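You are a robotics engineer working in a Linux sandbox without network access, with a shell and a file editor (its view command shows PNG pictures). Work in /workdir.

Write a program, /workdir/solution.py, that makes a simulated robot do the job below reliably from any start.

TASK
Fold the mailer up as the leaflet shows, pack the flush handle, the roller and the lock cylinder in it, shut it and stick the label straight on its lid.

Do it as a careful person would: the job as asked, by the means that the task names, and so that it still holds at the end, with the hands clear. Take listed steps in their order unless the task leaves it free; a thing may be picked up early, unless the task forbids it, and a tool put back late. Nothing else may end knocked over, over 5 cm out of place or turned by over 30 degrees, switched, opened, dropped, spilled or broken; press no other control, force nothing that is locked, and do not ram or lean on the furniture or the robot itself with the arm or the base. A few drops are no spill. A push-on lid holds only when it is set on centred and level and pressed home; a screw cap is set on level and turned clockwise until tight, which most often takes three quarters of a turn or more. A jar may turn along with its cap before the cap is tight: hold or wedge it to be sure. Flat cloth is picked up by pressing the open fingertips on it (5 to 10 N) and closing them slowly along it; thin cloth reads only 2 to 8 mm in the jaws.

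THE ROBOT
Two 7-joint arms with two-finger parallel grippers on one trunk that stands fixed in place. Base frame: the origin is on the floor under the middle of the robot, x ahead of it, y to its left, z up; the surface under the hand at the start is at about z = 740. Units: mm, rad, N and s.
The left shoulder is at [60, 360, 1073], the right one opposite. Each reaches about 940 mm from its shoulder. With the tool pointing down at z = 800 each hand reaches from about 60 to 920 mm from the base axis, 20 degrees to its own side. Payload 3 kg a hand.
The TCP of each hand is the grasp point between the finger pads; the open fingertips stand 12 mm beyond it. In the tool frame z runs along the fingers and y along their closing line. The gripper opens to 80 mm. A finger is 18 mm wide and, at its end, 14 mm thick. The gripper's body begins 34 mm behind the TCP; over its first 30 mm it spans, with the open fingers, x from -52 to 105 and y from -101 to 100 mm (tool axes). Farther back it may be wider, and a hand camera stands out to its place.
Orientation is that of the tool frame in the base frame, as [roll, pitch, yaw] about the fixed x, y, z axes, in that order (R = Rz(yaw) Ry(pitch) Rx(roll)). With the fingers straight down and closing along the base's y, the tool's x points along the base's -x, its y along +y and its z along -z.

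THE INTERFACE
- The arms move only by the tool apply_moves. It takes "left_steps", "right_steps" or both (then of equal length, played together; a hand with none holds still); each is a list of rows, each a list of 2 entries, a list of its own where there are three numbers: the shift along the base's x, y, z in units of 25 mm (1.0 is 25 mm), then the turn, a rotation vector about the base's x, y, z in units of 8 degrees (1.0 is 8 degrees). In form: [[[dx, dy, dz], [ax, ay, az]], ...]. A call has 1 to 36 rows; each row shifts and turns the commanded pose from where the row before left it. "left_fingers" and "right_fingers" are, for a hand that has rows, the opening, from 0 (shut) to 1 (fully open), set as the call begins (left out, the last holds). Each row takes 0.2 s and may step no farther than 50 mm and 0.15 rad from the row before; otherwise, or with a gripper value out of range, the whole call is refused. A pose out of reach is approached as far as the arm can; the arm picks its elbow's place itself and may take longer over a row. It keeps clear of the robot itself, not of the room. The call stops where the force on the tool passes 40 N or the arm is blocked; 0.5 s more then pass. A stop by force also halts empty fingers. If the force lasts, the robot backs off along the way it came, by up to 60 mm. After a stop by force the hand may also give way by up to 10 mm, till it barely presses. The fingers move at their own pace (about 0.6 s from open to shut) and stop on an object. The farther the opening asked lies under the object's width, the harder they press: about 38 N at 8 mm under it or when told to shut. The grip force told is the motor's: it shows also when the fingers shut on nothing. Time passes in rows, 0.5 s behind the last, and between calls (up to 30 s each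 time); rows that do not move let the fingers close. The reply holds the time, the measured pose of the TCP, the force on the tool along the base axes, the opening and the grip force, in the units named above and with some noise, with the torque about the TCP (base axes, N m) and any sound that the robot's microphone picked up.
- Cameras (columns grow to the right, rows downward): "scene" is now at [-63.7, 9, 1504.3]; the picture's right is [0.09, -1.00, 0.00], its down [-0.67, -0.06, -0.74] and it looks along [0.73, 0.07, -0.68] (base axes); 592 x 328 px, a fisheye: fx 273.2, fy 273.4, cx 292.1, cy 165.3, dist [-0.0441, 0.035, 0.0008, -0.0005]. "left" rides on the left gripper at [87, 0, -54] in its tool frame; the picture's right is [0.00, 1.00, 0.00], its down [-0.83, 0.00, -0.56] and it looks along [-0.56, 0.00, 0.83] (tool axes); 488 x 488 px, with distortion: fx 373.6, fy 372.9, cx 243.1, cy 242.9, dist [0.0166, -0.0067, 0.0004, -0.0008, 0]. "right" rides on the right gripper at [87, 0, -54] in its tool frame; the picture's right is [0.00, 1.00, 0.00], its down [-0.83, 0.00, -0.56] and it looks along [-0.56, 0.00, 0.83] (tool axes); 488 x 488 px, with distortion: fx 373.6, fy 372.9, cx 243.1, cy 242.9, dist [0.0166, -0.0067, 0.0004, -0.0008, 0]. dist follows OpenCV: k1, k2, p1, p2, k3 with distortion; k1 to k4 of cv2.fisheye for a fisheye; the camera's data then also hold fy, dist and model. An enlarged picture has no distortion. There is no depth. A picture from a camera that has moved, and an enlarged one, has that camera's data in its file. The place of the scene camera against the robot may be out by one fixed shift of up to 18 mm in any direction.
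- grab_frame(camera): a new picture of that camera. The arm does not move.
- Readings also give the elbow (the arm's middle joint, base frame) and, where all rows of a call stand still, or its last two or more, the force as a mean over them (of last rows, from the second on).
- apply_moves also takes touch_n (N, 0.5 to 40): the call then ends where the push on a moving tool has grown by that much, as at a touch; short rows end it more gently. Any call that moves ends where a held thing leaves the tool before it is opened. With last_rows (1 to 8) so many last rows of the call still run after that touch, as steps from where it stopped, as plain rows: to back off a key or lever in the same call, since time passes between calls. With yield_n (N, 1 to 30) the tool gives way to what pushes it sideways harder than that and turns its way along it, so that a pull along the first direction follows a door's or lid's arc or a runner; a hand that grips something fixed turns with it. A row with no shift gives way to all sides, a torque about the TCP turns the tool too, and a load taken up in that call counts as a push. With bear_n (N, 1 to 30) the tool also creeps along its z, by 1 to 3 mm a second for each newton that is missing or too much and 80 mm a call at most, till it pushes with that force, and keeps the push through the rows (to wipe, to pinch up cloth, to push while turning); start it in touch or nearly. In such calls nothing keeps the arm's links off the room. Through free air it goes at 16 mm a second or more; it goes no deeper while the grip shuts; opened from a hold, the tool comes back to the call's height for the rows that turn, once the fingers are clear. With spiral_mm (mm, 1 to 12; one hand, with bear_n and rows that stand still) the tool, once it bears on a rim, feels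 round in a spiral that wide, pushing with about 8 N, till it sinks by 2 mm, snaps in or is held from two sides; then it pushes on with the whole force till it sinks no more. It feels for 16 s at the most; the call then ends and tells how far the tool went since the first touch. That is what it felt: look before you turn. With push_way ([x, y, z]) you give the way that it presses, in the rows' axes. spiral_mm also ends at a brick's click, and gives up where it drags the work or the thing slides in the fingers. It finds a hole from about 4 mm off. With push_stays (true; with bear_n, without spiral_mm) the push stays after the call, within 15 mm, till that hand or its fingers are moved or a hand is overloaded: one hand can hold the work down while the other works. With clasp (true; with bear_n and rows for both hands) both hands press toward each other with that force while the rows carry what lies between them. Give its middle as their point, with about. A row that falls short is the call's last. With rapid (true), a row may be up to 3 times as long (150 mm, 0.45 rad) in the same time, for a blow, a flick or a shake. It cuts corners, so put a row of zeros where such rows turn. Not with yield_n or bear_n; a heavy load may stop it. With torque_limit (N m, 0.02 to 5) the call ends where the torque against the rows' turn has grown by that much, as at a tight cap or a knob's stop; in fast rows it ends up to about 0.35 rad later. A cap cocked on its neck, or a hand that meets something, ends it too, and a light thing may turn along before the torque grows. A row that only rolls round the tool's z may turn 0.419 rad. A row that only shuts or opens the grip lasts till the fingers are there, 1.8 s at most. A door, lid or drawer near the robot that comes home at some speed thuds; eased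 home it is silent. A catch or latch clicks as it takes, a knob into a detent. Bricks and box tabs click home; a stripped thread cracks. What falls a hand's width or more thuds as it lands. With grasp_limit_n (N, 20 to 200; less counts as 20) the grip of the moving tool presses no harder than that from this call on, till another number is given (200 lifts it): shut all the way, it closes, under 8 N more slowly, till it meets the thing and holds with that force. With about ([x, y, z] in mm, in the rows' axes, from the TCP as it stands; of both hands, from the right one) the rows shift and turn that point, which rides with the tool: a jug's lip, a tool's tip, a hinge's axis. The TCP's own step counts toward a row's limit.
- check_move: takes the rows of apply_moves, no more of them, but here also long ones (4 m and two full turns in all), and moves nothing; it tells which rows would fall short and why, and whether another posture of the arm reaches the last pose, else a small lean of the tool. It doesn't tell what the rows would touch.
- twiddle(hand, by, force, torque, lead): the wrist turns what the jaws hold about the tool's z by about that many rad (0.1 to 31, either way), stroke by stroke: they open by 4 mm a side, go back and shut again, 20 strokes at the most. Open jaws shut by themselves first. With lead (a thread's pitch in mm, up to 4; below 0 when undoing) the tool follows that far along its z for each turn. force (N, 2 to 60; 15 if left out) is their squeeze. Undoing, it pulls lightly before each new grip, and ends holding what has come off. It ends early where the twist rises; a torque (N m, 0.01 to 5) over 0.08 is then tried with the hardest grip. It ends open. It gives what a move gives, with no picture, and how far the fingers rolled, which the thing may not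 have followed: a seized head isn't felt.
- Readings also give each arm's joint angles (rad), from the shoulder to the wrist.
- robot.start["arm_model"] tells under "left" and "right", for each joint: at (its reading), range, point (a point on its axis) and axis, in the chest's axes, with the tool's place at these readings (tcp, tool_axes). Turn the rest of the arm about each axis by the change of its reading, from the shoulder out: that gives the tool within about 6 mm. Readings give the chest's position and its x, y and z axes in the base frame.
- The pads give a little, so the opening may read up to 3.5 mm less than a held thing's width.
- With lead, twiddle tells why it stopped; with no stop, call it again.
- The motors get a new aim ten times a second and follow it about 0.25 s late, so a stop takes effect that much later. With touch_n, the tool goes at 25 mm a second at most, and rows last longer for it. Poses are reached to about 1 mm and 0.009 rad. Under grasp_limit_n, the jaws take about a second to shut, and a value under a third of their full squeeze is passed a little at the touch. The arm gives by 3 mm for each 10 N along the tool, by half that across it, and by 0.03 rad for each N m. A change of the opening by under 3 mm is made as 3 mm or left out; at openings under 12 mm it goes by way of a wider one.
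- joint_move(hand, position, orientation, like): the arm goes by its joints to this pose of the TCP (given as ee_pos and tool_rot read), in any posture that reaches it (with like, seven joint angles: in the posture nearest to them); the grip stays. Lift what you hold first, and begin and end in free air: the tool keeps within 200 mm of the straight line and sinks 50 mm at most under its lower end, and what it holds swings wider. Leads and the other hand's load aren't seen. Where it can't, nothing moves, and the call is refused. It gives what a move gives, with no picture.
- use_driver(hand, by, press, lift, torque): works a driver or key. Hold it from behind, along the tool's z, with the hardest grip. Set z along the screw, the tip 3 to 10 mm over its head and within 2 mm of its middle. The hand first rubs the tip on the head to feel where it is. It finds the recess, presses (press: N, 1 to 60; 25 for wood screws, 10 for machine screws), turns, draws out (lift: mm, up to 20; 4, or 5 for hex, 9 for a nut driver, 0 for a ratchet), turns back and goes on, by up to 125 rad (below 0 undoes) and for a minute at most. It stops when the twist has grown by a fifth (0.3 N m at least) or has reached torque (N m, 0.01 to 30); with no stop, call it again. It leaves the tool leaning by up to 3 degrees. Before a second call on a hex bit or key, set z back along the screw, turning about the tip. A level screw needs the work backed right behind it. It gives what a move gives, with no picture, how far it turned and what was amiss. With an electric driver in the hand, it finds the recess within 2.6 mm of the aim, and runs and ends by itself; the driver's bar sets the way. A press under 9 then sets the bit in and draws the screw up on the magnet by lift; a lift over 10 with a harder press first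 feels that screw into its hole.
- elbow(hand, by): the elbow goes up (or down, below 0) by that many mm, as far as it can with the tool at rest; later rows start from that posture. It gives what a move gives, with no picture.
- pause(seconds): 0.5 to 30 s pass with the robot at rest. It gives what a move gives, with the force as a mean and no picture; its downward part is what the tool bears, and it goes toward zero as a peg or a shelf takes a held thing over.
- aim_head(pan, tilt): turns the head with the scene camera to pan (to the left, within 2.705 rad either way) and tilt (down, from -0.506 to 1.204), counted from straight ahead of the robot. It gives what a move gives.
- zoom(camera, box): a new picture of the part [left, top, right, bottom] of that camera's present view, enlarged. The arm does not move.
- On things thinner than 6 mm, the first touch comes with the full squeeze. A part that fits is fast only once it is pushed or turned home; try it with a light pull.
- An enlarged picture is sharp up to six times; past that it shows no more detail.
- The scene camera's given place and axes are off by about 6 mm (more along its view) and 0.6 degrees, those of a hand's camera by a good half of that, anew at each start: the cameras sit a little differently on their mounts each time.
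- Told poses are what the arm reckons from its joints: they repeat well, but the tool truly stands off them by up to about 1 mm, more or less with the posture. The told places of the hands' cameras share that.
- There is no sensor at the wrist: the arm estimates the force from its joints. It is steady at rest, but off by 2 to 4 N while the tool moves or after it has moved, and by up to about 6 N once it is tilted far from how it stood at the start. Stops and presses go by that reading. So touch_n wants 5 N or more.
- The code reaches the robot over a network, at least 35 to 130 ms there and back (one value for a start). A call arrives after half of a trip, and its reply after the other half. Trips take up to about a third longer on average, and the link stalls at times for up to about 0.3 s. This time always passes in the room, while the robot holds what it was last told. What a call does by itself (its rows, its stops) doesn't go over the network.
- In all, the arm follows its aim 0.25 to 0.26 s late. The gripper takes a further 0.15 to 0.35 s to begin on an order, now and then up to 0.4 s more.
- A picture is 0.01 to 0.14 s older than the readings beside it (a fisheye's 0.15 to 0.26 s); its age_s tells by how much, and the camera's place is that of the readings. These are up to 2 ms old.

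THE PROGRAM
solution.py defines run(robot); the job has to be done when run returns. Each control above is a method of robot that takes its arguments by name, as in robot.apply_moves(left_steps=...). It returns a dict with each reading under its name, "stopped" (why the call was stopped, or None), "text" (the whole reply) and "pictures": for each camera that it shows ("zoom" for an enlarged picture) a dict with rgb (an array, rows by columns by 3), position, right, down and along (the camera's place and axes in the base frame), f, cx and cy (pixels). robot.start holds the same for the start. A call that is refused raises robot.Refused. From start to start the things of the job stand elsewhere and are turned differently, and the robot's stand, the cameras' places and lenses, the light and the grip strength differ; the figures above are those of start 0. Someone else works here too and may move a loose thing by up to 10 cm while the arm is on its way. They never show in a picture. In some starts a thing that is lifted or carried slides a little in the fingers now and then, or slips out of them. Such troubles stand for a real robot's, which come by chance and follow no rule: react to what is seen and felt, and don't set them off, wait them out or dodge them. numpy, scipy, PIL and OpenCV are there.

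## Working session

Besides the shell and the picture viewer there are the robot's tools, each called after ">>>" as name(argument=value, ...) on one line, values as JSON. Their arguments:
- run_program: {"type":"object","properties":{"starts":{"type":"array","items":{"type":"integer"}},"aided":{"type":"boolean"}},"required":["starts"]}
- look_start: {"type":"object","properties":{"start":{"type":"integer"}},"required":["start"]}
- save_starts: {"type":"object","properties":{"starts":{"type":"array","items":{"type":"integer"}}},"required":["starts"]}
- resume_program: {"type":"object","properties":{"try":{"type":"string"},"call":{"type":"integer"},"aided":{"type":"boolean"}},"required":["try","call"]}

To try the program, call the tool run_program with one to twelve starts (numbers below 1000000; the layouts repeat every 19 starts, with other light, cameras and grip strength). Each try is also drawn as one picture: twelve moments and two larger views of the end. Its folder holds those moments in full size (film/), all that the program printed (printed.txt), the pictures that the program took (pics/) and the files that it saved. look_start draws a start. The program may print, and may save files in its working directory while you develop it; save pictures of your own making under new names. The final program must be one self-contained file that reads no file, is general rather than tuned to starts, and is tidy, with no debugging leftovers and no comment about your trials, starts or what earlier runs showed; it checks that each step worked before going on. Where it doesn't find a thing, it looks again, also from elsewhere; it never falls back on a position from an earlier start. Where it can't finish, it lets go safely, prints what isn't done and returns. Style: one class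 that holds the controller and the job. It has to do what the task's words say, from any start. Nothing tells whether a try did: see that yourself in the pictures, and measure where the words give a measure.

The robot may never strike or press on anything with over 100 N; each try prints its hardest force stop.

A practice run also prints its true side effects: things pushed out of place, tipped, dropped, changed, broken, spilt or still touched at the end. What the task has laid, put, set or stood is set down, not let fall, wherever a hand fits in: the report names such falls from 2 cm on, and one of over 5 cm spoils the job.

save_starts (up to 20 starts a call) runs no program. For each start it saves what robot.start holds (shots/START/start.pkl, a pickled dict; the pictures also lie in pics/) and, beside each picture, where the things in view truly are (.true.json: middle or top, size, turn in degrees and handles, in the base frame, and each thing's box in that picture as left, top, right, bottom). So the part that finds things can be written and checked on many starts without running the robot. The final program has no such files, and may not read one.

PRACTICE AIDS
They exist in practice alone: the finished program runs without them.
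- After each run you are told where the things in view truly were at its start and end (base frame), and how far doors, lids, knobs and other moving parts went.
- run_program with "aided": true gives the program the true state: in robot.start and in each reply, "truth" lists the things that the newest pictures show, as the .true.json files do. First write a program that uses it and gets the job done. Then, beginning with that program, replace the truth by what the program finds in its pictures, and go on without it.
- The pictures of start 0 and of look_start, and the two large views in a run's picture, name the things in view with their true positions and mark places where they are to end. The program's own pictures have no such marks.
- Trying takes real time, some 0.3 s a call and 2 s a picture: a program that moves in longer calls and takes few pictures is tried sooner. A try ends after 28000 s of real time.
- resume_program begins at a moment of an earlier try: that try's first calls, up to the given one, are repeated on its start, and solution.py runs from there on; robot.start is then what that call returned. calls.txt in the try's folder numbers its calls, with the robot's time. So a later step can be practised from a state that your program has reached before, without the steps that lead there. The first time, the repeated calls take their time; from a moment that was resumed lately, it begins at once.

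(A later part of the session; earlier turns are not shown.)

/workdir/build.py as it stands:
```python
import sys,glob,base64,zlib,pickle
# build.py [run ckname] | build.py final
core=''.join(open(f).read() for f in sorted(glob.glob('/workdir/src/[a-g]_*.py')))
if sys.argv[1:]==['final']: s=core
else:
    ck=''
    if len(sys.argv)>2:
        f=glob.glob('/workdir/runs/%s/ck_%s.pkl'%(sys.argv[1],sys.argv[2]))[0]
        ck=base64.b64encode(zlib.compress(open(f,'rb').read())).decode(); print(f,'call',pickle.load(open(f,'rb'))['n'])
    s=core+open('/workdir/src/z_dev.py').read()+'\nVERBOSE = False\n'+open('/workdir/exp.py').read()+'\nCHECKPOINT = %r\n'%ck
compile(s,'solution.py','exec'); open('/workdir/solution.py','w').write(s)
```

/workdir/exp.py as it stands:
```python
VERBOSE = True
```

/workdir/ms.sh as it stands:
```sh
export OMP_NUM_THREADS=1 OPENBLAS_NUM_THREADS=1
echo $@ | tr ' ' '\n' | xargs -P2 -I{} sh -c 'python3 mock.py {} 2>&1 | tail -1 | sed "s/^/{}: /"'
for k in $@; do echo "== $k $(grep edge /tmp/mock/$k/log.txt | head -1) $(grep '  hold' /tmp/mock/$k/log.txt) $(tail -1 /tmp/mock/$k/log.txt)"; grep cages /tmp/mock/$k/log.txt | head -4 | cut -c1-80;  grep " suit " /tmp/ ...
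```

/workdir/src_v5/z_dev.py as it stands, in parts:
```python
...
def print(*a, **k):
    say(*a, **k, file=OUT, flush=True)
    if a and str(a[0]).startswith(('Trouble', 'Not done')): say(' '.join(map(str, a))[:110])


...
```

View /workdir/runs/102_start1974/film.png

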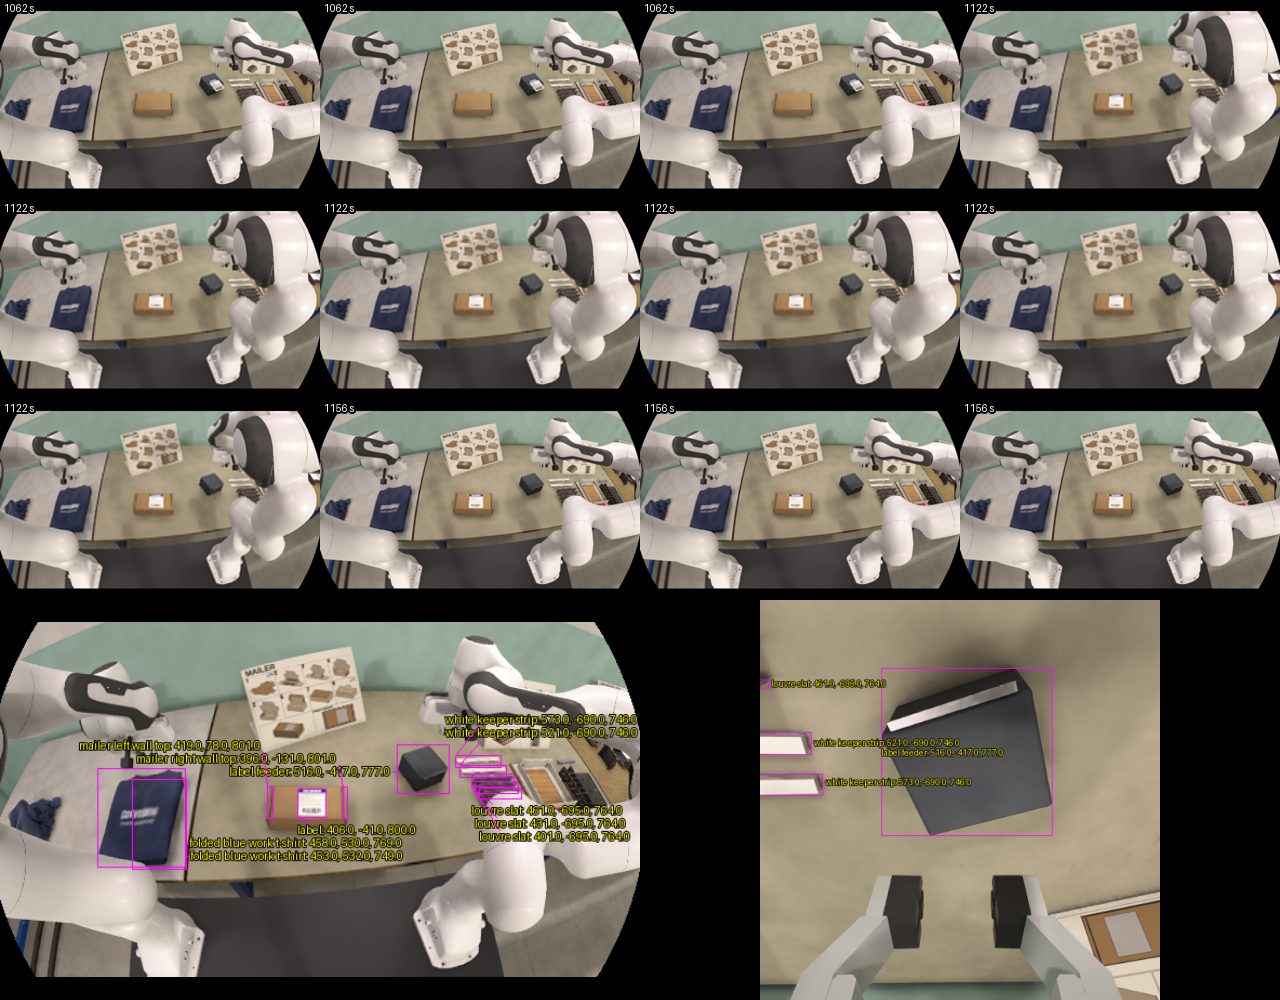

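View /workdir/runs/102_start1974/pics/570_right.png

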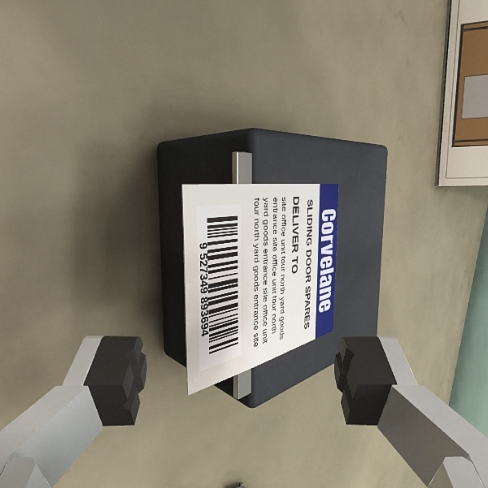

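```bash
cd /workdir && cat f3.py; python3 f3.py 098; sed -n 1,95p src/d_things.py; sed -n 137,160p src/d_things.py
```

```text
# first tries of the inner walls: strut data and result
from t import *
import re,os
for d in sorted(glob.glob('runs/%s_start*'%sys.argv[1])):
    C=list(calls(d+'/calls.pkl')); S=list(calls(d+'/seen.pkl'))
    idx=[i for i,c in enumerate(C) if c[4].startswith('raise_flap') and len(c[2].get('left_steps',[]))>=25 and i>4 and C[i-1][4].startswith('raise_flap') and C[i-2][4].startswith('raise_flap')]
    last=-9
    for i in idx:
        n=C[i][0]
        if n-last<3: continue
        last=n
        T=[s['truth']['mailer'] for s in S if s['view']['n']<n and 'mailer' in s['truth']][-1]
        st=[s['state'] for s in S if s['view']['n']<n][-1]
        nx=[s for s in S if s['view']['n']>n and s['view']['camera']=='scene'][0]['truth']
        o=new(); o.work_in(*T['centre'][:2],T['yaw'])
        hand=max(HANDS,key=lambda h:np.abs(np.array(C[i][2][h+'_steps'])[:,0]).sum())
        def tip(c,h): o.reading=c[3]; p,R=o.to_work(o.measured(h)); return p+R.apply([0,0,12])
        if abs(tip(C[i-1],hand)[0])<170: continue
        a=nx.get('mailer %s inner wall'%hand,{}).get('now')
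        F=lambda c,h:o.heading.inv().apply(c[3][h+'_force'])
        print('%-6s'%d.split('start')[1],n,hand[0],'->',a,' | '.join('x%.1f z%.1f F%3.0f%3.0f oz%.1f oF%3.0f'%(abs(tip(c,hand)[0]),tip(c,hand)[2],SIDE[hand]*F(c,hand)[0],F(c,hand)[2],tip(c,OTHER[hand])[2],-SIDE[hand]*F(c,OTHER[hand])[0]) for c in (C[i-4],C[i-3],C[i-1])),'err %.1f %.1f'%(st['x']-T['centre'][0],st['y']-T['centre'][1]))
1229   85 r -> 92.1 x247.4 z28.9 F 10  3 oz0.8 oF  9 | x262.9 z1.4 F -0 -0 oz0.8 oF -1 | x199.9 z45.5 F  2 -0 oz0.5 oF  0 err 1.0 -0.5
1229   104 l -> 92.1 x246.1 z28.4 F 11  2 oz14.3 oF  8 | x261.3 z1.6 F -0 -1 oz14.3 oF -0 | x199.2 z45.8 F  2 -1 oz14.3 oF  2 err 1.5 -0.3
1478   70 r -> 92.2 x245.2 z29.5 F 12  3 oz0.6 oF  8 | x260.8 z2.4 F -0  2 oz0.5 oF -2 | x198.2 z46.5 F  3  1 oz0.8 oF -0 err -0.1 -0.0
1478   89 l -> None x246.3 z28.6 F 13  1 oz14.0 oF  9 | x261.9 z1.3 F -2  1 oz14.2 oF -2 | x199.0 z46.0 F  2 -0 oz14.1 oF  2 err 0.1 0.2
1547   112 r -> 92.1 x247.2 z29.4 F 12  3 oz0.8 oF 12 | x262.0 z1.9 F  1  0 oz0.6 oF  1 | x199.2 z46.3 F  2  1 oz0.6 oF  2 err -0.7 -0.7
1547   131 l -> None x245.7 z28.4 F 10  6 oz13.4 oF 12 | x260.6 z1.4 F -0  3 oz13.6 oF  0 | x198.1 z46.2 F  2  5 oz13.6 oF  0 err -0.6 -0.6
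1819   101 r -> 92.1 x245.1 z29.3 F 12  3 oz1.0 oF 12 | x260.8 z2.0 F -0 -1 oz0.9 oF -0 | x198.9 z46.2 F  1 -1 oz0.6 oF  2 err -0.6 0.1
1819   120 l -> None x246.3 z28.7 F 12  3 oz14.2 oF  9 | x261.4 z1.8 F  1 -1 oz14.3 oF  0 | x199.7 z45.8 F  3 -0 oz14.2 oF  2 err -0.3 -0.1
191    72 r -> 92.2 x245.6 z28.8 F 12  5 oz0.4 oF 12 | x261.1 z1.4 F  0  2 oz0.4 oF -0 | x199.0 z45.8 F  2  1 oz0.7 oF  1 err 0.4 0.3
191    91 l -> 92.2 x247.2 z29.3 F 12  2 oz14.4 oF 12 | x263.4 z1.5 F  0  1 oz14.5 oF  1 | x201.0 z46.2 F  2  0 oz14.5 oF  2 err 0.8 1.3
1974   102 r -> 92.1 x247.8 z28.2 F 14  4 oz0.3 oF 12 | x262.6 z1.2 F -1  1 oz0.2 oF -3 | x200.1 z45.2 F  2  0 oz0.2 oF -0 err 0.3 -1.0
1974   121 l -> 92.1 x245.5 z29.0 F 10  3 oz14.0 oF 11 | x261.7 z1.8 F -1  1 oz14.1 oF -0 | x198.4 z46.1 F  1  2 oz14.1 oF  1 err -0.3 -0.8
2112   117 r -> 6.4 x246.0 z30.7 F 12  3 oz0.7 oF 10 | x261.9 z2.5 F -0  0 oz0.6 oF  0 | x198.6 z46.2 F -1 -0 oz0.7 oF  0 err 0.3 -0.3
2112   137 r -> 92.1 x245.0 z29.4 F 10  3 oz1.0 oF  9 | x261.2 z2.2 F  1  0 oz0.8 oF -1 | x198.7 z45.6 F  3  0 oz0.9 oF  1 err 0.2 -0.4
2112   157 l -> None x245.9 z27.9 F 10  3 oz13.5 oF 12 | x260.9 z1.7 F -1 -0 oz13.6 oF  1 | x198.4 z45.5 F -0  0 oz13.4 oF -0 err 0.6 0.1
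2112   179 l -> None x243.3 z28.4 F  3  1 oz14.2 oF  4 | x261.8 z1.2 F -1  0 oz14.5 oF  2 | x199.1 z45.4 F  3  1 oz14.4 oF  2 err 0.4 0.2
2289   104 r -> -0.5 x244.8 z29.7 F 11  2 oz0.6 oF 12 | x261.1 z2.0 F  1 -2 oz0.5 oF -0 | x198.4 z45.6 F  1 -1 oz0.5 oF  0 err 0.4 0.4
2289   124 r -> 92.1 x244.3 z30.0 F 13  4 oz1.0 oF 12 | x261.1 z1.7 F -0 -0 oz1.1 oF  1 | x198.6 z45.9 F  2  0 oz1.1 oF  2 err 0.6 0.5
2289   143 l -> None x246.5 z28.0 F 13  4 oz13.8 oF 11 | x261.7 z1.0 F  1  0 oz13.8 oF  0 | x199.4 z44.6 F  1 -1 oz13.7 oF -1 err -0.2 0.4
2289   165 l -> None x243.6 z28.0 F  5  2 oz14.1 oF  5 | x261.9 z1.1 F -0  1 oz14.5 oF  0 | x199.8 z45.8 F  2  2 oz14.5 oF  1 err -0.0 0.4
401    110 r -> 92.1 x246.5 z28.9 F 13  4 oz1.0 oF 10 | x260.4 z1.9 F -0  0 oz1.0 oF -1 | x198.2 z45.8 F  2  0 oz0.7 oF  2 err -0.4 1.1
401    129 l -> None x242.9 z28.2 F -1 -1 oz13.7 oF -1 | x262.6 z2.1 F -1  1 oz13.7 oF -1 | x200.4 z45.7 F  3  2 oz13.3 oF  1 err -0.2 1.2
632    133 r -> 92.1 x245.5 z29.4 F 13  4 oz1.5 oF 11 | x261.5 z1.7 F -0  1 oz1.3 oF  0 | x199.2 z46.0 F  3  2 oz1.4 oF  1 err 0.4 0.5
632    152 l -> 92.1 x248.1 z28.6 F 10  2 oz13.9 oF  9 | x263.8 z1.5 F -0  1 oz14.3 oF -0 | x201.1 z45.8 F  2  1 oz14.0 oF  1 err -0.1 1.1
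900    102 r -> None x246.3 z29.0 F 13  5 oz0.6 oF 13 | x262.2 z1.5 F -1  2 oz0.5 oF  1 | x198.7 z45.7 F  1  3 oz0.8 oF  4 err -1.3 -0.3
900    121 l -> 92.1 x246.4 z28.3 F 11  5 oz14.1 oF  9 | x261.8 z1.5 F  1  2 oz14.2 oF -1 | x200.0 z46.1 F  4  4 oz14.2 oF -1 err -0.8 0.2

    # ---- the other things in pictures

    def looks_like(self, view, name):
        """How much each pixel has the colour of an item or of the label, from 0 to 1."""
        red, yellow = np.moveaxis(view['chroma'][..., :2] - self.table_tint[view['camera']], -1, 0)
        light = view['chroma'][..., 2] - self.table_light[view['camera']]

        def over(values, level, softness=0.1):
            return np.clip(0.5 + (values - level) / (2 * softness), 0, 1)

        if name == 'roller':
            match = over(red, 0.33) * over(yellow, 0.13)
        elif name == 'lock cylinder':
            glare = over(view['chroma'][..., 2], np.log(232), 0.04) * over(light, 0.15)
            match = np.maximum(over(yellow, 0.36) * over(-red, -0.36), glare)
        elif name == 'flush handle':
            grey = over(-yellow, 0.08, 0.03) * over(-light, 0.0)
            match = np.maximum(over(-light, 0.95, 0.3) * over(-yellow - 0.1 * light, 0.04, 0.05), grey)
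            match = np.maximum(match, over(red, 0.5) * over(-yellow, -0.3))
        elif name == 'header':
            match = over(-yellow, 0.5, 0.15)
        else:
            match = np.maximum(over(-yellow, 0.5, 0.15), over(light, 0.18))
        return match.astype(np.float32)

    @staticmethod
    def placed(points, place):
        """Points of a thing's own frame in the base frame, for its place (x, y, yaw)."""
        return turn('z', place[2]).apply(points) + (place[0], place[1], TABLE)

    def search_patch(self, view, image, patches, height, likely):
        """The best place for a pattern of level rectangles (x0, y0, x1, y1, weight) in an image."""
        image = np.where(view['hidden'], 0, 2 * image - 1).astype(np.float32)
        half = 24
        plan = np.pad(self.from_above(view, cv2.GaussianBlur(image, (0, 0), 1), MAP, height), half)
        best = (-np.inf, None)
        for yaw in range(0, 360, 6):
            template = np.zeros((2 * half + 1,) * 2, np.float32)
            for x0, y0, x1, y1, weight in patches:
                points = turn('z', yaw).apply([(x0, y0, 0), (x1, y0, 0), (x1, y1, 0), (x0, y1, 0)])
                area = np.zeros(template.shape, np.uint8)
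                fill(area, points[:, 1::-1] / CELL + half)
                template[area > 0] = weight
            scores = cv2.matchTemplate(plan, template / np.abs(template).sum(), cv2.TM_CCORR)
            _, score, _, (column, row) = cv2.minMaxLoc(scores * likely)
            if score > best[0]:
                best = (score, vec(*MAP[row, column], yaw))
        return best

    def fit_outline(self, view, image, shape, guess, spread):
        """Fit the outline of shape(values), a convex set of points, to a bright patch.

        Returns the values and the contrast along the outline, which is 1 at best.
        """
        camera = self.corrected(view)
        image = np.where(view['hidden'], np.nan, image).astype(np.float32)
        scale = camera['f'] / max(project(camera, shape(guess))[1].mean(), 30)

        def contrast(values, width):
            hull = cv2.convexHull(project(camera, shape(values))[0].astype(np.float32))[:, 0]
            sides = np.roll(hull, -1, 0) - hull
            lengths = np.linalg.norm(sides, axis=1)
            inward = sides[:, ::-1] * (-1, 1) / (lengths[:, None] + 1e-9)
            points = hull[:, None] + sides[:, None] * np.linspace(0.03, 0.97, 20)[:, None]
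            steps = [sample(image, points + inward[:, None] * depth, np.nan)
                     - sample(image, points - inward[:, None] * depth, np.nan)
                     for depth in width * vec(0.25, 0.6, 1)]
            return np.nan_to_num(np.mean(steps, 0)).mean(1) @ lengths / lengths.sum()

        values = np.array(guess, float)
        for width, share in ((max(6 * scale, 4), 1), (max(2 * scale, 2.5), 0.3)):
            simplex = np.vstack([values, values + np.diag(spread) * share])
            result = minimize(lambda v: -contrast(v, width), values, method='Nelder-Mead',
                              options={'initial_simplex': simplex, 'xatol': 0.05, 'fatol': 1e-3})
            values = result.x
        return values, -result.fun

    def find_item(self, view, name, likely):
        """The place (x, y, yaw) of an item in a picture, or None; likely weights the table's spots."""
        length, width, height = ITEMS[name]
        image = self.looks_like(view, name)
        size = int(view['f'] / np.linalg.norm(view['position'] - (*self.items.get(name, (480, 0))[:2], TABLE)) * 11)
        image = cv2.morphologyEx(image, cv2.MORPH_CLOSE, cv2.getStructuringElement(cv2.MORPH_ELLIPSE, (size | 1,) * 2))
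        x, y = length / 2, width / 2
        patches = [(-x - 16, -y - 16, x + 16, y + 16, -1), (-x - 4, -y - 4, x + 4, y + 4, 0), (-x, -y, x, y, 2)]
        score, guess = self.search_patch(view, image, patches, height / 2, likely)
        if score < 0.52:
            return None
        cut = 4 if name == 'lock cylinder' else 0
        body = np.concatenate([corners((-x, cut - y, 0), (x, y - cut, height)), corners((-x, -y, cut), (x, y, height - cut))])
        place, contrast = self.fit_outline(view, image, lambda v: self.placed(body, v), guess, (3, 3, 4))
        return place if contrast > 0.33 else None

    def find_label(self, view, height, likely=1):
        labels = cv2.connectedComponents(free, connectivity=4)[1]
        self.table = labels == np.bincount(labels[free > 0]).argmax()
        clear = np.uint8(self.table | (rows < self.edge + 24)[:, None])
        seam = np.flatnonzero(self.table.sum(0) > 40)[-1]
        wider = clear.copy()
        wider[:, seam - 4:seam + 9] = 1
        self.room, self.head_room = (
            CELL * (cv2.distanceTransform(area, cv2.DIST_L2, 5) - cv2.distanceTransform(1 - area, cv2.DIST_L2, 5))
            for area in (clear, wider))

    @staticmethod
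    def cells(points):
        return (np.asarray(points)[..., 1::-1] - MAP[0, 0, ::-1]) / CELL

    def paint(self, mask, points):
        """Paint the hull of some points of the base frame into a mask of the table."""
        fill(mask, self.cells(points), convex=True)

    def least(self, field, points):
        """The least value that a map of the table has at some points."""
        return float(sample(field, self.cells(points).reshape(1, -1, 2)).min())
```

```bash
cd /workdir && : > exp.py && python3 build.py && timeout 400 sh ms.sh 10 17 2>&1 | tail -30 | cut -c1-200; grep -h "changed [0-9][0-9]\|changed inf\|NOT unmoved" runs/09[0-9]_*/log.txt | cut -c1-170 | head -30; python3 -c "
for l in (10,5,13,17,3,1,0,6,8,12,15,18): print(l, [l+19*k for k in (131,)])"
```

```text
== 10   edge 316.0 start [ 530.7 -124.   -85.9] stage [460. -70. -90.] work [460. -20. -90.] 8   hold (0, 1) end @525 t=989
  cages 8 [(7, {'left': ((-1, -1), 0), 'right': ((1, 1), 270)}), (7, {'left': ((
  [112] suit left 0.35 True [520. 105. 810.] suit < rock_forward
  [114] suit right 0.14 True [ 520. -246.  810.] suit < rock_forward
  [398] suit left 0.37 True [356. 204. 857.] suit < pick < pack
== 17   edge 240.0 start [ 391.6 -113.1  -82. ] stage [374. -20. -90.] work [414. -20. -90.] 6   hold (25, -1) end @550 t=1031
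  cages 6 [(5, {'left': ((-1, -1), 270), 'right': ((1, 1), 270)}), (3, {'left': 
  [43] suit left 0.35 True [356. 237. 857.] suit < pick < set_aside
  [93] suit right 0.41 True [ 374. -282.  765.] suit < raise_flap
  [132] suit left 0.20 True [434. 154. 810.] suit < rock_forward
  [134] suit right 0.19 True [ 434. -197.  810.] suit < rock_forward
  [207] suit left 0.30 True [353. 130. 819.] suit < pinch
  [250] suit right 0.31 True [ 346. -166.  830.] suit < pinch
  [46] locate lock cylinder [407.2 245.1  96.7] changed inf err [ 5.2 -2.9] 2
  [49] locate lock cylinder [397.6 246.9  94.2] changed 10 err [-4.4 -1.1] -1
  [53] locate lock cylinder [406.7 246.8  94.8] changed inf err [ 4.7 -1.2] -0
  [468] locate flush handle [482.4  31.7  88.6] changed inf err [ 2.4 14.7] 3
  [474] locate flush handle [482.1  15.3  87.2] changed inf err [ 2.1 -1.7] 1
  [479] locate flush handle [482.2  15.7  86.8] changed inf err [ 2.2 -1.3] 1
  [484] locate flush handle [482.4  15.5  87. ] changed inf err [ 2.4 -1.5] 1
  [489] locate flush handle [482.4  15.7  86.8] changed inf err [ 2.4 -1.3] 1
  [494] locate flush handle [482.1  15.6  87.2] changed inf err [ 2.1 -1.4] 1
  [504] locate flush handle [482.3  15.6  86.9] changed inf err [ 2.3 -1.4] 1
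  [509] locate flush handle [482.4  15.4  86.8] changed inf err [ 2.4 -1.6] 1
  [514] locate flush handle [482.2  15.6  86.8] changed inf err [ 2.2 -1.4] 1
  [519] locate flush handle [482.4  15.2  87.1] changed inf err [ 2.4 -1.8] 1
  [524] locate flush handle [482.4  15.6  86.8] changed inf err [ 2.4 -1.4] 1
  [529] locate flush handle [482.3  15.6  86.9] changed inf err [ 2.3 -1.4] 1
  [539] locate flush handle [482.2  15.3  87.3] changed inf err [ 2.2 -1.7] 1
  [545] locate flush handle [482.2  15.5  87.1] changed inf err [ 2.2 -1.5] 1
  [550] locate flush handle [482.2  15.3  87. ] changed inf err [ 2.2 -1.7] 1
  [555] locate flush handle [482.1  15.5  87.2] changed inf err [ 2.1 -1.5] 1
  [560] locate flush handle [482.5  15.7  86.8] changed inf err [ 2.5 -1.3] 1
  [565] locate flush handle [482.3  15.8  86.9] changed inf err [ 2.3 -1.2] 1
  [458] locate flush handle [460.6 -12.   93. ] changed inf err [-1.4  0. ] 4
  [463] locate flush handle [460.6 -12.   92.8] changed inf err [-1.4 -0. ] 4
  [468] locate flush handle [460.6 -12.   92.9] changed inf err [-1.4 -0. ] 4
  [473] locate flush handle [460.5 -12.   93.1] changed inf err [-1.5 -0. ] 4
  [478] locate flush handle [460.6 -12.3  92.9] changed inf err [-1.4 -0.3] 4
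  [483] locate flush handle [460.7 -12.2  92.8] changed inf err [-1.3 -0.2] 4
  [493] locate flush handle [460.7 -12.   92.8] changed inf err [-1.3 -0. ] 4
  [499] locate flush handle [460.6 -12.2  92.8] changed inf err [-1.4 -0.2] 4
  [504] locate flush handle [460.6 -12.   92.8] changed inf err [-1.4  0. ] 4
10 [2499]
5 [2494]
13 [2502]
17 [2506]
3 [2492]
1 [2490]
0 [2489]
6 [2495]
8 [2497]
12 [2501]
15 [2504]
18 [2507]
```

```bash
cd /workdir && rm -rf src_v6 && cp -r src src_v6 && python3 build.py
```

```text
(no output)
```

>>> run_program(starts=[2499,2494,2502,2506,2492,2490,2489,2495,2497,2501,2504,2507], aided=true)

```text
start 2499: the program ran to its end; ended at 1093 s after 531 calls; force stops 0; side effects: none; picture: runs/103_start2499/film.png
truly, at the start (base frame, mm): mailer middle [531.0, -124.0, 741.0], turned -86.0 degrees; flush handle middle [750.0, 133.0, 748.0], turned 94.0 degrees; mailer inside top [535.0, -124.0, 743.0], turned -86.0 degrees; roller middle [375.0, 151.0, 748.0], turned 123.0 degrees; lock cylinder middle [467.0, 181.0, 747.0], turned -46.0 degrees; label middle [656.0, -441.0, 815.0], turned -95.0 degrees; mailer right inner wall middle [545.0, -327.0, 741.0], turned to 0.0 degrees (shut 90.0, open 0.0); mailer right wall top middle [543.0, -295.0, 741.0], turned to 0.0 degrees (shut 90.0, open 0.0); mailer right outer wall middle [541.0, -262.0, 741.0], turned to -0.0 degrees (shut 90.0, open 0.0); mailer right front ear middle [456.0, -259.0, 741.0], turned to -0.0 degrees (shut 90.0, open 0.0); mailer right back ear middle [625.0, -248.0, 741.0], turned to 0.0 degrees (shut 90.0, open 0.0); label feeder middle [694.0, -445.0, 777.0], turned -95.0 degrees; mailer left inner wall middle [518.0,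 79.0, 741.0], turned to 0.0 degrees (shut 90.0, open 0.0); mailer right lid wing middle [710.0, -231.0, 741.0], turned to 0.0 degrees (shut 90.0, open 0.0); mailer left wall top middle [520.0, 46.0, 741.0], turned to 0.0 degrees (shut 90.0, open 0.0); mailer left outer wall middle [522.0, 14.0, 741.0], turned to -0.0 degrees (shut 90.0, open 0.0)
truly, at the end (base frame, mm): mailer middle [467.0, -29.0, 741.0], turned -97.0 degrees; label middle [468.0, -49.0, 800.0], turned -97.0 degrees; folded blue work t-shirt middle [558.0, 480.0, 769.0], turned -89.0 degrees; folded blue work t-shirt middle [553.0, 482.0, 749.0], turned -91.0 degrees; label feeder middle [694.0, -445.0, 777.0], turned -95.0 degrees; mailer right wall top middle [455.0, -134.0, 801.0], turned to 85.5 degrees (shut 90.0, open 0.0); mailer right outer wall middle [455.0, -137.0, 771.0], turned to 89.5 degrees (shut 90.0, open 0.0); mailer right inner wall middle [456.0, -130.0, 772.0], turned to 93.8 degrees (shut 90.0, open 0.0); mailer right lid wing middle [457.0, -126.0, 776.0], turned to 89.7 degrees (shut 90.0, open 0.0); mailer left wall top middle [479.0, 75.0, 801.0], turned to 87.3 degrees (shut 90.0, open 0.0); mailer right front ear middle [423.0, -130.0, 770.0], turned to 89.5 degrees (shut 90.0, open 0.0); louvre slat middle [471.0, -745.0, 764.0], turned -90.0 degrees; louvre slat middle [501.0, -745.0, 764.0], turned -90.0 degrees; louvre slat middle [441.0, -745.0, 764.0], turned -90.0 degrees; mailer left outer wall middle [480.0, 79.0, 771.0], turned to 89.5 degrees (shut 90.0, open 0.0); louvre slat middle [531.0, -745.0, 764.0], turned -90.0 degrees
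truly, parts that move: mailer right inner wall turns from 90 (shut) to 0 (open) degrees: 0 at the start, 0 to 154.3 on the way, 93.8 at the end; mailer right wall top turns from 90 (shut) to 0 (open) degrees: 0 at the start, 0 to 87.7 on the way, 85.5 at the end; mailer right outer wall turns from 90 (shut) to 0 (open) degrees: -0 at the start, -9 to 90.4 on the way, 89.5 at the end; mailer right front ear turns from 90 (shut) to 0 (open) degrees: -0 at the start, -10.2 to 137.7 on the way, 89.5 at the end; mailer right back ear turns from 90 (shut) to 0 (open) degrees: 0 at the start, 0 to 146.5 on the way, 89.5 at the end; mailer left inner wall turns from 90 (shut) to 0 (open) degrees: 0 at the start, 0 to 154.3 on the way, 92 at the end; mailer right lid wing turns from 90 (shut) to 0 (open) degrees: 0 at the start, 0 to 151.3 on the way, 89.7 at the end; mailer left wall top turns from 90 (shut) to 0 (open) degrees: 0 at the start, 0 to 89.3 on the way, 87.3 at the end

start 2494: the program ran to its end; ended at 1124 s after 555 calls; force stops 0; side effects: none; picture: runs/103_start2494/film.png
truly, at the start (base frame, mm): mailer middle [345.0, -52.0, 741.0], turned -109.0 degrees; flush handle middle [593.0, 179.0, 748.0], turned -5.0 degrees; mailer inside top [349.0, -54.0, 743.0], turned -109.0 degrees; roller middle [427.0, 229.0, 748.0], turned -27.0 degrees; lock cylinder middle [317.0, 222.0, 747.0], turned -117.0 degrees; label middle [473.0, -422.0, 815.0], turned -61.0 degrees; label feeder middle [506.0, -404.0, 777.0], turned -61.0 degrees; mailer tuck flap middle [583.0, -135.0, 741.0], turned to -0.0 degrees (shut 90.0, open 0.0); mailer right lid wing middle [468.0, -221.0, 741.0], turned to 0.0 degrees (shut 90.0, open 0.0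); mailer lid middle [506.0, -108.0, 741.0], turned to -0.0 degrees (shut 90.0, open 0.0); mailer right back ear middle [383.0, -203.0, 741.0], turned to 0.0 degrees (shut 90.0, open 0.0); mailer back wall middle [427.0, -81.0, 741.0], turned to -0.0 degrees (shut 90.0, open 0.0); mailer left lid wing middle [546.0, 3.0, 741.0], turned to 0.0 degrees (shut 90.0, open 0.0); mailer left inner wall middle [412.0, 139.0, 741.0], turned to 0.0 degrees (shut 90.0, open 0.0); leaflet middle [832.0, 63.0, 873.0], turned -87.0 degrees; folded blue work t-shirt middle [458.0, 580.0, 769.0], turned -89.0 degrees
truly, at the end (base frame, mm): mailer middle [441.0, 5.0, 741.0], turned -92.0 degrees; label middle [441.0, -18.0, 800.0], turned -93.0 degrees; label feeder middle [506.0, -404.0, 777.0], turned -61.0 degrees; folded blue work t-shirt middle [458.0, 580.0, 769.0], turned -89.0 degrees; folded blue work t-shirt middle [453.0, 582.0, 749.0], turned -91.0 degrees; louvre slat middle [461.0, -645.0, 764.0], turned -90.0 degrees; louvre slat middle [431.0, -645.0, 764.0], turned -90.0 degrees; louvre slat middle [401.0, -645.0, 764.0], turned -90.0 degrees; white keeper strip middle [521.0, -640.0, 746.0], turned -1.0 degrees; louvre slat middle [371.0, -645.0, 764.0], turned -90.0 degrees; mailer left wall top middle [445.0, 111.0, 801.0], turned to 89.1 degrees (shut 90.0, open 0.0); white keeper strip middle [573.0, -640.0, 746.0], turned 1.0 degrees; mailer right wall top middle [436.0, -100.0, 801.0], turned to 85.0 degrees (shut 90.0, open 0.0); louvre slat middle [341.0, -645.0, 764.0], turned -90.0 degrees; mailer left outer wall middle [446.0, 114.0, 771.0], turned to 89.5 degrees (shut 90.0, open 0.0); mailer left inner wall middle [445.0, 107.0, 772.0], turned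 to 90.2 degrees (shut 90.0, open 0.0)
truly, parts that move: mailer tuck flap turns from 90 (shut) to 0 (open) degrees: -0 at the start, -0 to 114.6 on the way, 88.2 at the end; mailer right lid wing turns from 90 (shut) to 0 (open) degrees: 0 at the start, 0 to 150.2 on the way, 89.2 at the end; mailer lid turns from 90 (shut) to 0 (open) degrees: -0 at the start, -89.4 to 91.4 on the way, 91.4 at the end; mailer right back ear turns from 90 (shut) to 0 (open) degrees: 0 at the start, 0 to 147.2 on the way, 89.5 at the end; mailer back wall turns from 90 (shut) to 0 (open) degrees: -0 at the start, -0.1 to 91.3 on the way, 91 at the end; mailer left lid wing turns from 90 (shut) to 0 (open) degrees: 0 at the start, -7.3 to 152.3 on the way, 90.3 at the end; mailer left inner wall turns from 90 (shut) to 0 (open) degrees: 0 at the start, 0 to 154.3 on the way, 90.2 at the end; mailer front wall turns from 90 (shut) to 0 (open) degrees: 0 at the start, 0 to 139.9 on the way, 89.3 at the end

start 2502: the program ran to its end; ended at 1107 s after 536 calls; force stops 1, the hardest at 40 N; side effects: none; picture: runs/103_start2502/film.png
truly, at the start (base frame, mm): mailer middle [434.0, 32.0, 741.0], turned -126.0 degrees; flush handle middle [716.0, 241.0, 748.0], turned -165.0 degrees; mailer inside top [437.0, 30.0, 743.0], turned -126.0 degrees; roller middle [340.0, 270.0, 748.0], turned 30.0 degrees; lock cylinder middle [427.0, 263.0, 747.0], turned -80.0 degrees; label middle [405.0, -416.0, 815.0], turned -93.0 degrees; leaflet middle [807.0, -132.0, 873.0], turned -99.0 degrees; mailer tuck flap middle [637.0, -117.0, 741.0], turned to -0.0 degrees (shut 90.0, open 0.0); mailer right lid wing middle [502.0, -165.0, 741.0], turned to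 0.0 degrees (shut 90.0, open 0.0); mailer lid middle [571.0, -69.0, 741.0], turned to -0.0 degrees (shut 90.0, open 0.0); mailer right back ear middle [425.0, -123.0, 741.0], turned to 0.0 degrees (shut 90.0, open 0.0); mailer back wall middle [504.0, -19.0, 741.0], turned to -0.0 degrees (shut 90.0, open 0.0); mailer left lid wing middle [642.0, 26.0, 741.0], turned to 0.0 degrees (shut 90.0, open 0.0); label feeder middle [443.0, -418.0, 777.0], turned -93.0 degrees; mailer left front ear middle [443.0, 187.0, 741.0], turned to -0.0 degrees (shut 90.0, open 0.0); mailer left inner wall middle [554.0, 196.0, 741.0], turned to 0.0 degrees (shut 90.0, open 0.0)
truly, at the end (base frame, mm): mailer middle [442.0, -18.0, 741.0], turned -92.0 degrees; label middle [467.0, -34.0, 801.0], turned -92.0 degrees; label feeder middle [443.0, -418.0, 777.0], turned -93.0 degrees; folded blue work t-shirt middle [508.0, 580.0, 769.0], turned -89.0 degrees; folded blue work t-shirt middle [503.0, 582.0, 749.0], turned -91.0 degrees; louvre slat middle [481.0, -645.0, 764.0], turned -90.0 degrees; louvre slat middle [451.0, -645.0, 764.0], turned -90.0 degrees; louvre slat middle [511.0, -645.0, 764.0], turned -90.0 degrees; louvre slat middle [421.0, -645.0, 764.0], turned -90.0 degrees; louvre slat middle [391.0, -645.0, 764.0], turned -90.0 degrees; white keeper strip middle [571.0, -640.0, 746.0], turned -1.0 degrees; louvre slat middle [361.0, -645.0, 764.0], turned -90.0 degrees; louvre slat middle [331.0, -645.0, 764.0], turned -90.0 degrees; mailer right wall top middle [439.0, -123.0, 801.0], turned to 86.3 degrees (shut 90.0, open 0.0); white keeper strip middle [623.0, -640.0, 746.0], turned 1.0 degrees; mailer right outer wall middle [439.0, -126.0, 771.0], turned to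 89.5 degrees (shut 90.0, open 0.0)
truly, parts that move: mailer tuck flap turns from 90 (shut) to 0 (open) degrees: -0 at the start, -0.1 to 114.5 on the way, 88 at the end; mailer right lid wing turns from 90 (shut) to 0 (open) degrees: 0 at the start, 0 to 152.4 on the way, 90.4 at the end; mailer lid turns from 90 (shut) to 0 (open) degrees: -0 at the start, -89.1 to 91.5 on the way, 91.5 at the end; mailer right back ear turns from 90 (shut) to 0 (open) degrees: 0 at the start, 0 to 147.3 on the way, 89.5 at the end; mailer back wall turns from 90 (shut) to 0 (open) degrees: -0 at the start, -0.1 to 91.3 on the way, 90.9 at the end; mailer left lid wing turns from 90 (shut) to 0 (open) degrees: 0 at the start, -6.2 to 149.5 on the way, 88.9 at the end; mailer left front ear turns from 90 (shut) to 0 (open) degrees: -0 at the start, -96.9 to 137.5 on the way, 89.5 at the end; mailer left inner wall turns from 90 (shut) to 0 (open) degrees: 0 at the start, 0 to 154.3 on the way, 90.7 at the end

start 2506: the program ran to its end; ended at 1249 s after 607 calls; force stops 1, the hardest at 40 N; side effects: none; picture: runs/103_start2506/film.png
truly, at the start (base frame, mm): mailer middle [392.0, -113.0, 741.0], turned -82.0 degrees; flush handle middle [463.0, 198.0, 748.0], turned 80.0 degrees; mailer inside top [396.0, -113.0, 743.0], turned -82.0 degrees; roller middle [356.0, 238.0, 748.0], turned 171.0 degrees; lock cylinder middle [331.0, 166.0, 747.0], turned -86.0 degrees; label middle [480.0, -429.0, 815.0], turned -72.0 degrees; mailer right back ear middle [494.0, -230.0, 741.0], turned to 0.0 degrees (shut 90.0, open 0.0); mailer right lid wing middle [578.0, -207.0, 741.0], turned to 0.0 degrees (shut 90.0, open 0.0); label feeder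 middle [517.0, -417.0, 777.0], turned -72.0 degrees; mailer right outer wall middle [411.0, -250.0, 741.0], turned to 0.0 degrees (shut 90.0, open 0.0); mailer right wall top middle [416.0, -283.0, 741.0], turned to 0.0 degrees (shut 90.0, open 0.0); mailer right inner wall middle [420.0, -314.0, 741.0], turned to 0.0 degrees (shut 90.0, open 0.0); mailer lid middle [560.0, -89.0, 741.0], turned to -0.0 degrees (shut 90.0, open 0.0); mailer back wall middle [477.0, -101.0, 741.0], turned to -0.0 degrees (shut 90.0, open 0.0); mailer left lid wing middle [544.0, 28.0, 741.0], turned to 0.0 degrees (shut 90.0, open 0.0); mailer tuck flap middle [640.0, -78.0, 741.0], turned to -0.0 degrees (shut 90.0, open 0.0)
truly, at the end (base frame, mm): mailer middle [406.0, -33.0, 741.0], turned -98.0 degrees; label middle [406.0, -49.0, 800.0], turned -98.0 degrees; label feeder middle [517.0, -417.0, 777.0], turned -72.0 degrees; folded blue work t-shirt middle [458.0, 530.0, 769.0], turned -89.0 degrees; folded blue work t-shirt middle [453.0, 532.0, 749.0], turned -91.0 degrees; louvre slat middle [461.0, -695.0, 764.0], turned -90.0 degrees; louvre slat middle [431.0, -695.0, 764.0], turned -90.0 degrees; louvre slat middle [401.0, -695.0, 764.0], turned -90.0 degrees; white keeper strip middle [521.0, -690.0, 746.0], turned -1.0 degrees; louvre slat middle [371.0, -695.0, 764.0], turned -90.0 degrees; white keeper strip middle [573.0, -690.0, 746.0], turned 1.0 degrees; mailer right wall top middle [392.0, -137.0, 801.0], turned to 84.7 degrees (shut 90.0, open 0.0); louvre slat middle [341.0, -695.0, 764.0], turned -90.0 degrees; mailer right outer wall middle [391.0, -140.0, 771.0], turned to 89.6 degrees (shut 90.0, open 0.0); mailer right inner wall middle [392.0, -133.0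, 772.0], turned to 94.6 degrees (shut 90.0, open 0.0); mailer right lid wing middle [394.0, -129.0, 776.0], turned to 89.8 degrees (shut 90.0, open 0.0)
truly, parts that move: mailer right back ear turns from 90 (shut) to 0 (open) degrees: 0 at the start, 0 to 147.2 on the way, 89.5 at the end; mailer right lid wing turns from 90 (shut) to 0 (open) degrees: 0 at the start, 0 to 151.2 on the way, 89.8 at the end; mailer right outer wall turns from 90 (shut) to 0 (open) degrees: 0 at the start, -5.6 to 90.4 on the way, 89.6 at the end; mailer right wall top turns from 90 (shut) to 0 (open) degrees: 0 at the start, 0 to 87 on the way, 84.7 at the end; mailer right inner wall turns from 90 (shut) to 0 (open) degrees: 0 at the start, 0 to 154.4 on the way, 94.6 at the end; mailer lid turns from 90 (shut) to 0 (open) degrees: -0 at the start, -89.1 to 91.5 on the way, 91.5 at the end; mailer back wall turns from 90 (shut) to 0 (open) degrees: -0 at the start, -0.1 to 91.3 on the way, 90.9 at the end; mailer left lid wing turns from 90 (shut) to 0 (open) degrees: 0 at the start, -7.6 to 153.6 on the way, 91.4 at the end

start 2492: the program ran to its end; ended at 142 s after 109 calls; force stops 1, the hardest at 40 N; side effects: none; picture: runs/103_start2492/film.png
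truly, at the start (base frame, mm): mailer middle [476.0, -72.0, 741.0], turned 133.0 degrees; flush handle middle [442.0, 304.0, 748.0], turned -145.0 degrees; mailer inside top [473.0, -75.0, 743.0], turned 133.0 degrees; roller middle [336.0, 264.0, 748.0], turned 96.0 degrees; lock cylinder middle [551.0, 307.0, 747.0], turned -66.0 degrees; label middle [354.0, -407.0, 815.0], turned -86.0 degrees; mailer left back ear middle [502.0, -225.0, 741.0], turned to 0.0 degrees (shut 90.0, open 0.0); mailer left lid wing middle [431.0, -276.0, 741.0], turned to 0.0 degrees (shut 90.0, open 0.0); mailer back wall middle [413.0, -131.0, 741.0], turned to -0.0 degrees (shut 90.0, open 0.0); mailer left outer wall middle [570.0, -174.0, 741.0], turned to -0.0 degrees (shut 90.0, open 0.0); mailer left wall top middle [592.0, -198.0, 741.0], turned to 0.0 degrees (shut 90.0, open 0.0); mailer lid middle [351.0, -188.0, 741.0], turned to -0.0 degrees (shut 90.0, open 0.0); mailer left inner wall middle [614.0, -221.0, 741.0], turned to 0.0 degrees (shut 90.0, open 0.0); label feeder middle [392.0, -405.0, 777.0], turned -86.0 degrees; mailer left front ear middle [626.0, -110.0, 741.0], turned to -0.0 degrees (shut 90.0, open 0.0); mailer tuck flap middle [291.0, -243.0, 741.0], turned to -0.0 degrees (shut 90.0, open 0.0)
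truly, at the end (base frame, mm): mailer middle [471.0, -19.0, 741.0], turned -92.0 degrees; flush handle middle [716.0, 275.0, 748.0], turned 119.0 degrees; mailer inside top [475.0, -19.0, 743.0], turned -92.0 degrees; roller middle [336.0, 264.0, 748.0], turned 96.0 degrees; lock cylinder middle [596.0, 305.0, 747.0], turned -60.0 degrees; label middle [354.0, -407.0, 815.0], turned -86.0 degrees; label feeder middle [392.0, -405.0, 777.0], turned -86.0 degrees; folded blue work t-shirt middle [508.0, 580.0, 769.0], turned -89.0 degrees; folded blue work t-shirt middle [503.0, 582.0, 749.0], turned -91.0 degrees; mailer right inner wall middle [462.0, -222.0, 742.0], turned to 0.0 degrees (shut 90.0, open 0.0); mailer right wall top middle [464.0, -190.0, 742.0], turned to 0.1 degrees (shut 90.0, open 0.0); louvre slat middle [481.0, -645.0, 764.0], turned -90.0 degrees; louvre slat middle [451.0, -645.0, 764.0], turned -90.0 degrees; louvre slat middle [511.0, -645.0, 764.0], turned -90.0 degrees; louvre slat middle [421.0, -645.0, 764.0], turned -90.0 degrees; mailer left inner wall middle [479.0, 184.0, 742.0], turned to 0.0 degrees (shut 90.0, open 0.0)
truly, parts that move: mailer left back ear turns from 90 (shut) to 0 (open) degrees: 0 at the start, 0 to 0.1 on the way, 0.1 at the end; mailer left lid wing turns from 90 (shut) to 0 (open) degrees: 0 at the start, 0 to 0 on the way, 0 at the end; mailer back wall turns from 90 (shut) to 0 (open) degrees: -0 at the start, -0 to -0 on the way, -0 at the end; mailer left outer wall turns from 90 (shut) to 0 (open) degrees: -0 at the start, -0 to 0.1 on the way, 0 at the end; mailer left wall top turns from 90 (shut) to 0 (open) degrees: 0 at the start, 0 to 0 on the way, 0 at the end; mailer lid turns from 90 (shut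) to 0 (open) degrees: -0 at the start, -0 to -0 on the way, 0 at the end; mailer left inner wall turns from 90 (shut) to 0 (open) degrees: 0 at the start, 0 to 0 on the way, 0 at the end; mailer left front ear turns from 90 (shut) to 0 (open) degrees: -0 at the start, -0 to 1 on the way, 1 at the end
Trouble in making room: stopped in row 36 (left hand): the force on the tool passed its limit at 40 N (the rea
Trouble in making room: the mailer does not look as it should
Trouble in making room: the mailer does not look as it should
Trouble in making room: the mailer does not look as it should
Trouble in making room: the mailer does not look as it should
Trouble in making room: the mailer does not look as it should
Not done: making room, creasing the right inner wall, creasing the left inner wall, creasing the front wall, f

start 2490: the program ran to its end; ended at 1199 s after 570 calls; force stops 1, the hardest at 40 N; side effects: none; picture: runs/103_start2490/film.png
truly, at the start (base frame, mm): mailer middle [396.0, -66.0, 741.0], turned -52.0 degrees; flush handle middle [277.0, 243.0, 748.0], turned 56.0 degrees; mailer inside top [399.0, -64.0, 743.0], turned -52.0 degrees; roller middle [629.0, 297.0, 748.0], turned -55.0 degrees; lock cylinder middle [359.0, 152.0, 747.0], turned -101.0 degrees; label middle [480.0, -371.0, 815.0], turned -82.0 degrees; label feeder middle [518.0, -366.0, 777.0], turned -82.0 degrees; mailer right inner wall middle [520.0, -227.0, 741.0], turned to 0.0 degrees (shut 90.0, open 0.0); mailer tuck flap middle [595.0, 87.0, 741.0], turned to -0.0 degrees (shut 90.0, open 0.0); mailer right wall top middle [501.0, -202.0, 741.0], turned to 0.0 degrees (shut 90.0, open 0.0); mailer left lid wing middle [459.0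, 132.0, 741.0], turned to 0.0 degrees (shut 90.0, open 0.0); mailer right outer wall middle [480.0, -176.0, 741.0], turned to -0.0 degrees (shut 90.0, open 0.0); mailer right back ear middle [542.0, -117.0, 741.0], turned to 0.0 degrees (shut 90.0, open 0.0); mailer right lid wing middle [604.0, -56.0, 741.0], turned to 0.0 degrees (shut 90.0, open 0.0); mailer right front ear middle [408.0, -221.0, 741.0], turned to -0.0 degrees (shut 90.0, open 0.0); leaflet middle [783.0, 31.0, 873.0], turned -90.0 degrees
truly, at the end (base frame, mm): mailer middle [402.0, 22.0, 741.0], turned -98.0 degrees; label middle [401.0, 7.0, 800.0], turned -98.0 degrees; label feeder middle [518.0, -366.0, 777.0], turned -82.0 degrees; folded blue work t-shirt middle [458.0, 580.0, 769.0], turned -89.0 degrees; folded blue work t-shirt middle [453.0, 582.0, 749.0], turned -91.0 degrees; louvre slat middle [461.0, -645.0, 764.0], turned -90.0 degrees; louvre slat middle [431.0, -645.0, 764.0], turned -90.0 degrees; louvre slat middle [401.0, -645.0, 764.0], turned -90.0 degrees; white keeper strip middle [521.0, -640.0, 746.0], turned -1.0 degrees; louvre slat middle [371.0, -645.0, 764.0], turned -90.0 degrees; white keeper strip middle [573.0, -640.0, 746.0], turned 1.0 degrees; mailer left wall top middle [417.0, 126.0, 801.0], turned to 87.5 degrees (shut 90.0, open 0.0); louvre slat middle [341.0, -645.0, 764.0], turned -90.0 degrees; mailer left outer wall middle [417.0, 129.0, 771.0], turned to 89.5 degrees (shut 90.0, open 0.0); louvre slat middle [311.0, -645.0, 764.0], turned -90.0 degrees; mailer left inner wall middle [416.0, 122.0, 772.0], turned to 91.8 degrees (shut 90.0, open 0.0)
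truly, parts that move: mailer right inner wall turns from 90 (shut) to 0 (open) degrees: 0 at the start, 0 to 154.3 on the way, 93.9 at the end; mailer tuck flap turns from 90 (shut) to 0 (open) degrees: -0 at the start, -0.2 to 114.1 on the way, 88.1 at the end; mailer right wall top turns from 90 (shut) to 0 (open) degrees: 0 at the start, 0 to 87.5 on the way, 85.4 at the end; mailer left lid wing turns from 90 (shut) to 0 (open) degrees: 0 at the start, -8 to 152.1 on the way, 90.4 at the end; mailer right outer wall turns from 90 (shut) to 0 (open) degrees: -0 at the start, -0.8 to 90.5 on the way, 89.5 at the end; mailer right back ear turns from 90 (shut) to 0 (open) degrees: 0 at the start, 0 to 146.5 on the way, 89.5 at the end; mailer right lid wing turns from 90 (shut) to 0 (open) degrees: 0 at the start, 0 to 149.4 on the way, 89 at the end; mailer right front ear turns from 90 (shut) to 0 (open) degrees: -0 at the start, -97 to 137.8 on the way, 89.5 at the end

start 2489: the program ran to its end; ended at 146 s after 110 calls; force stops 0; side effects: none; picture: runs/103_start2489/film.png
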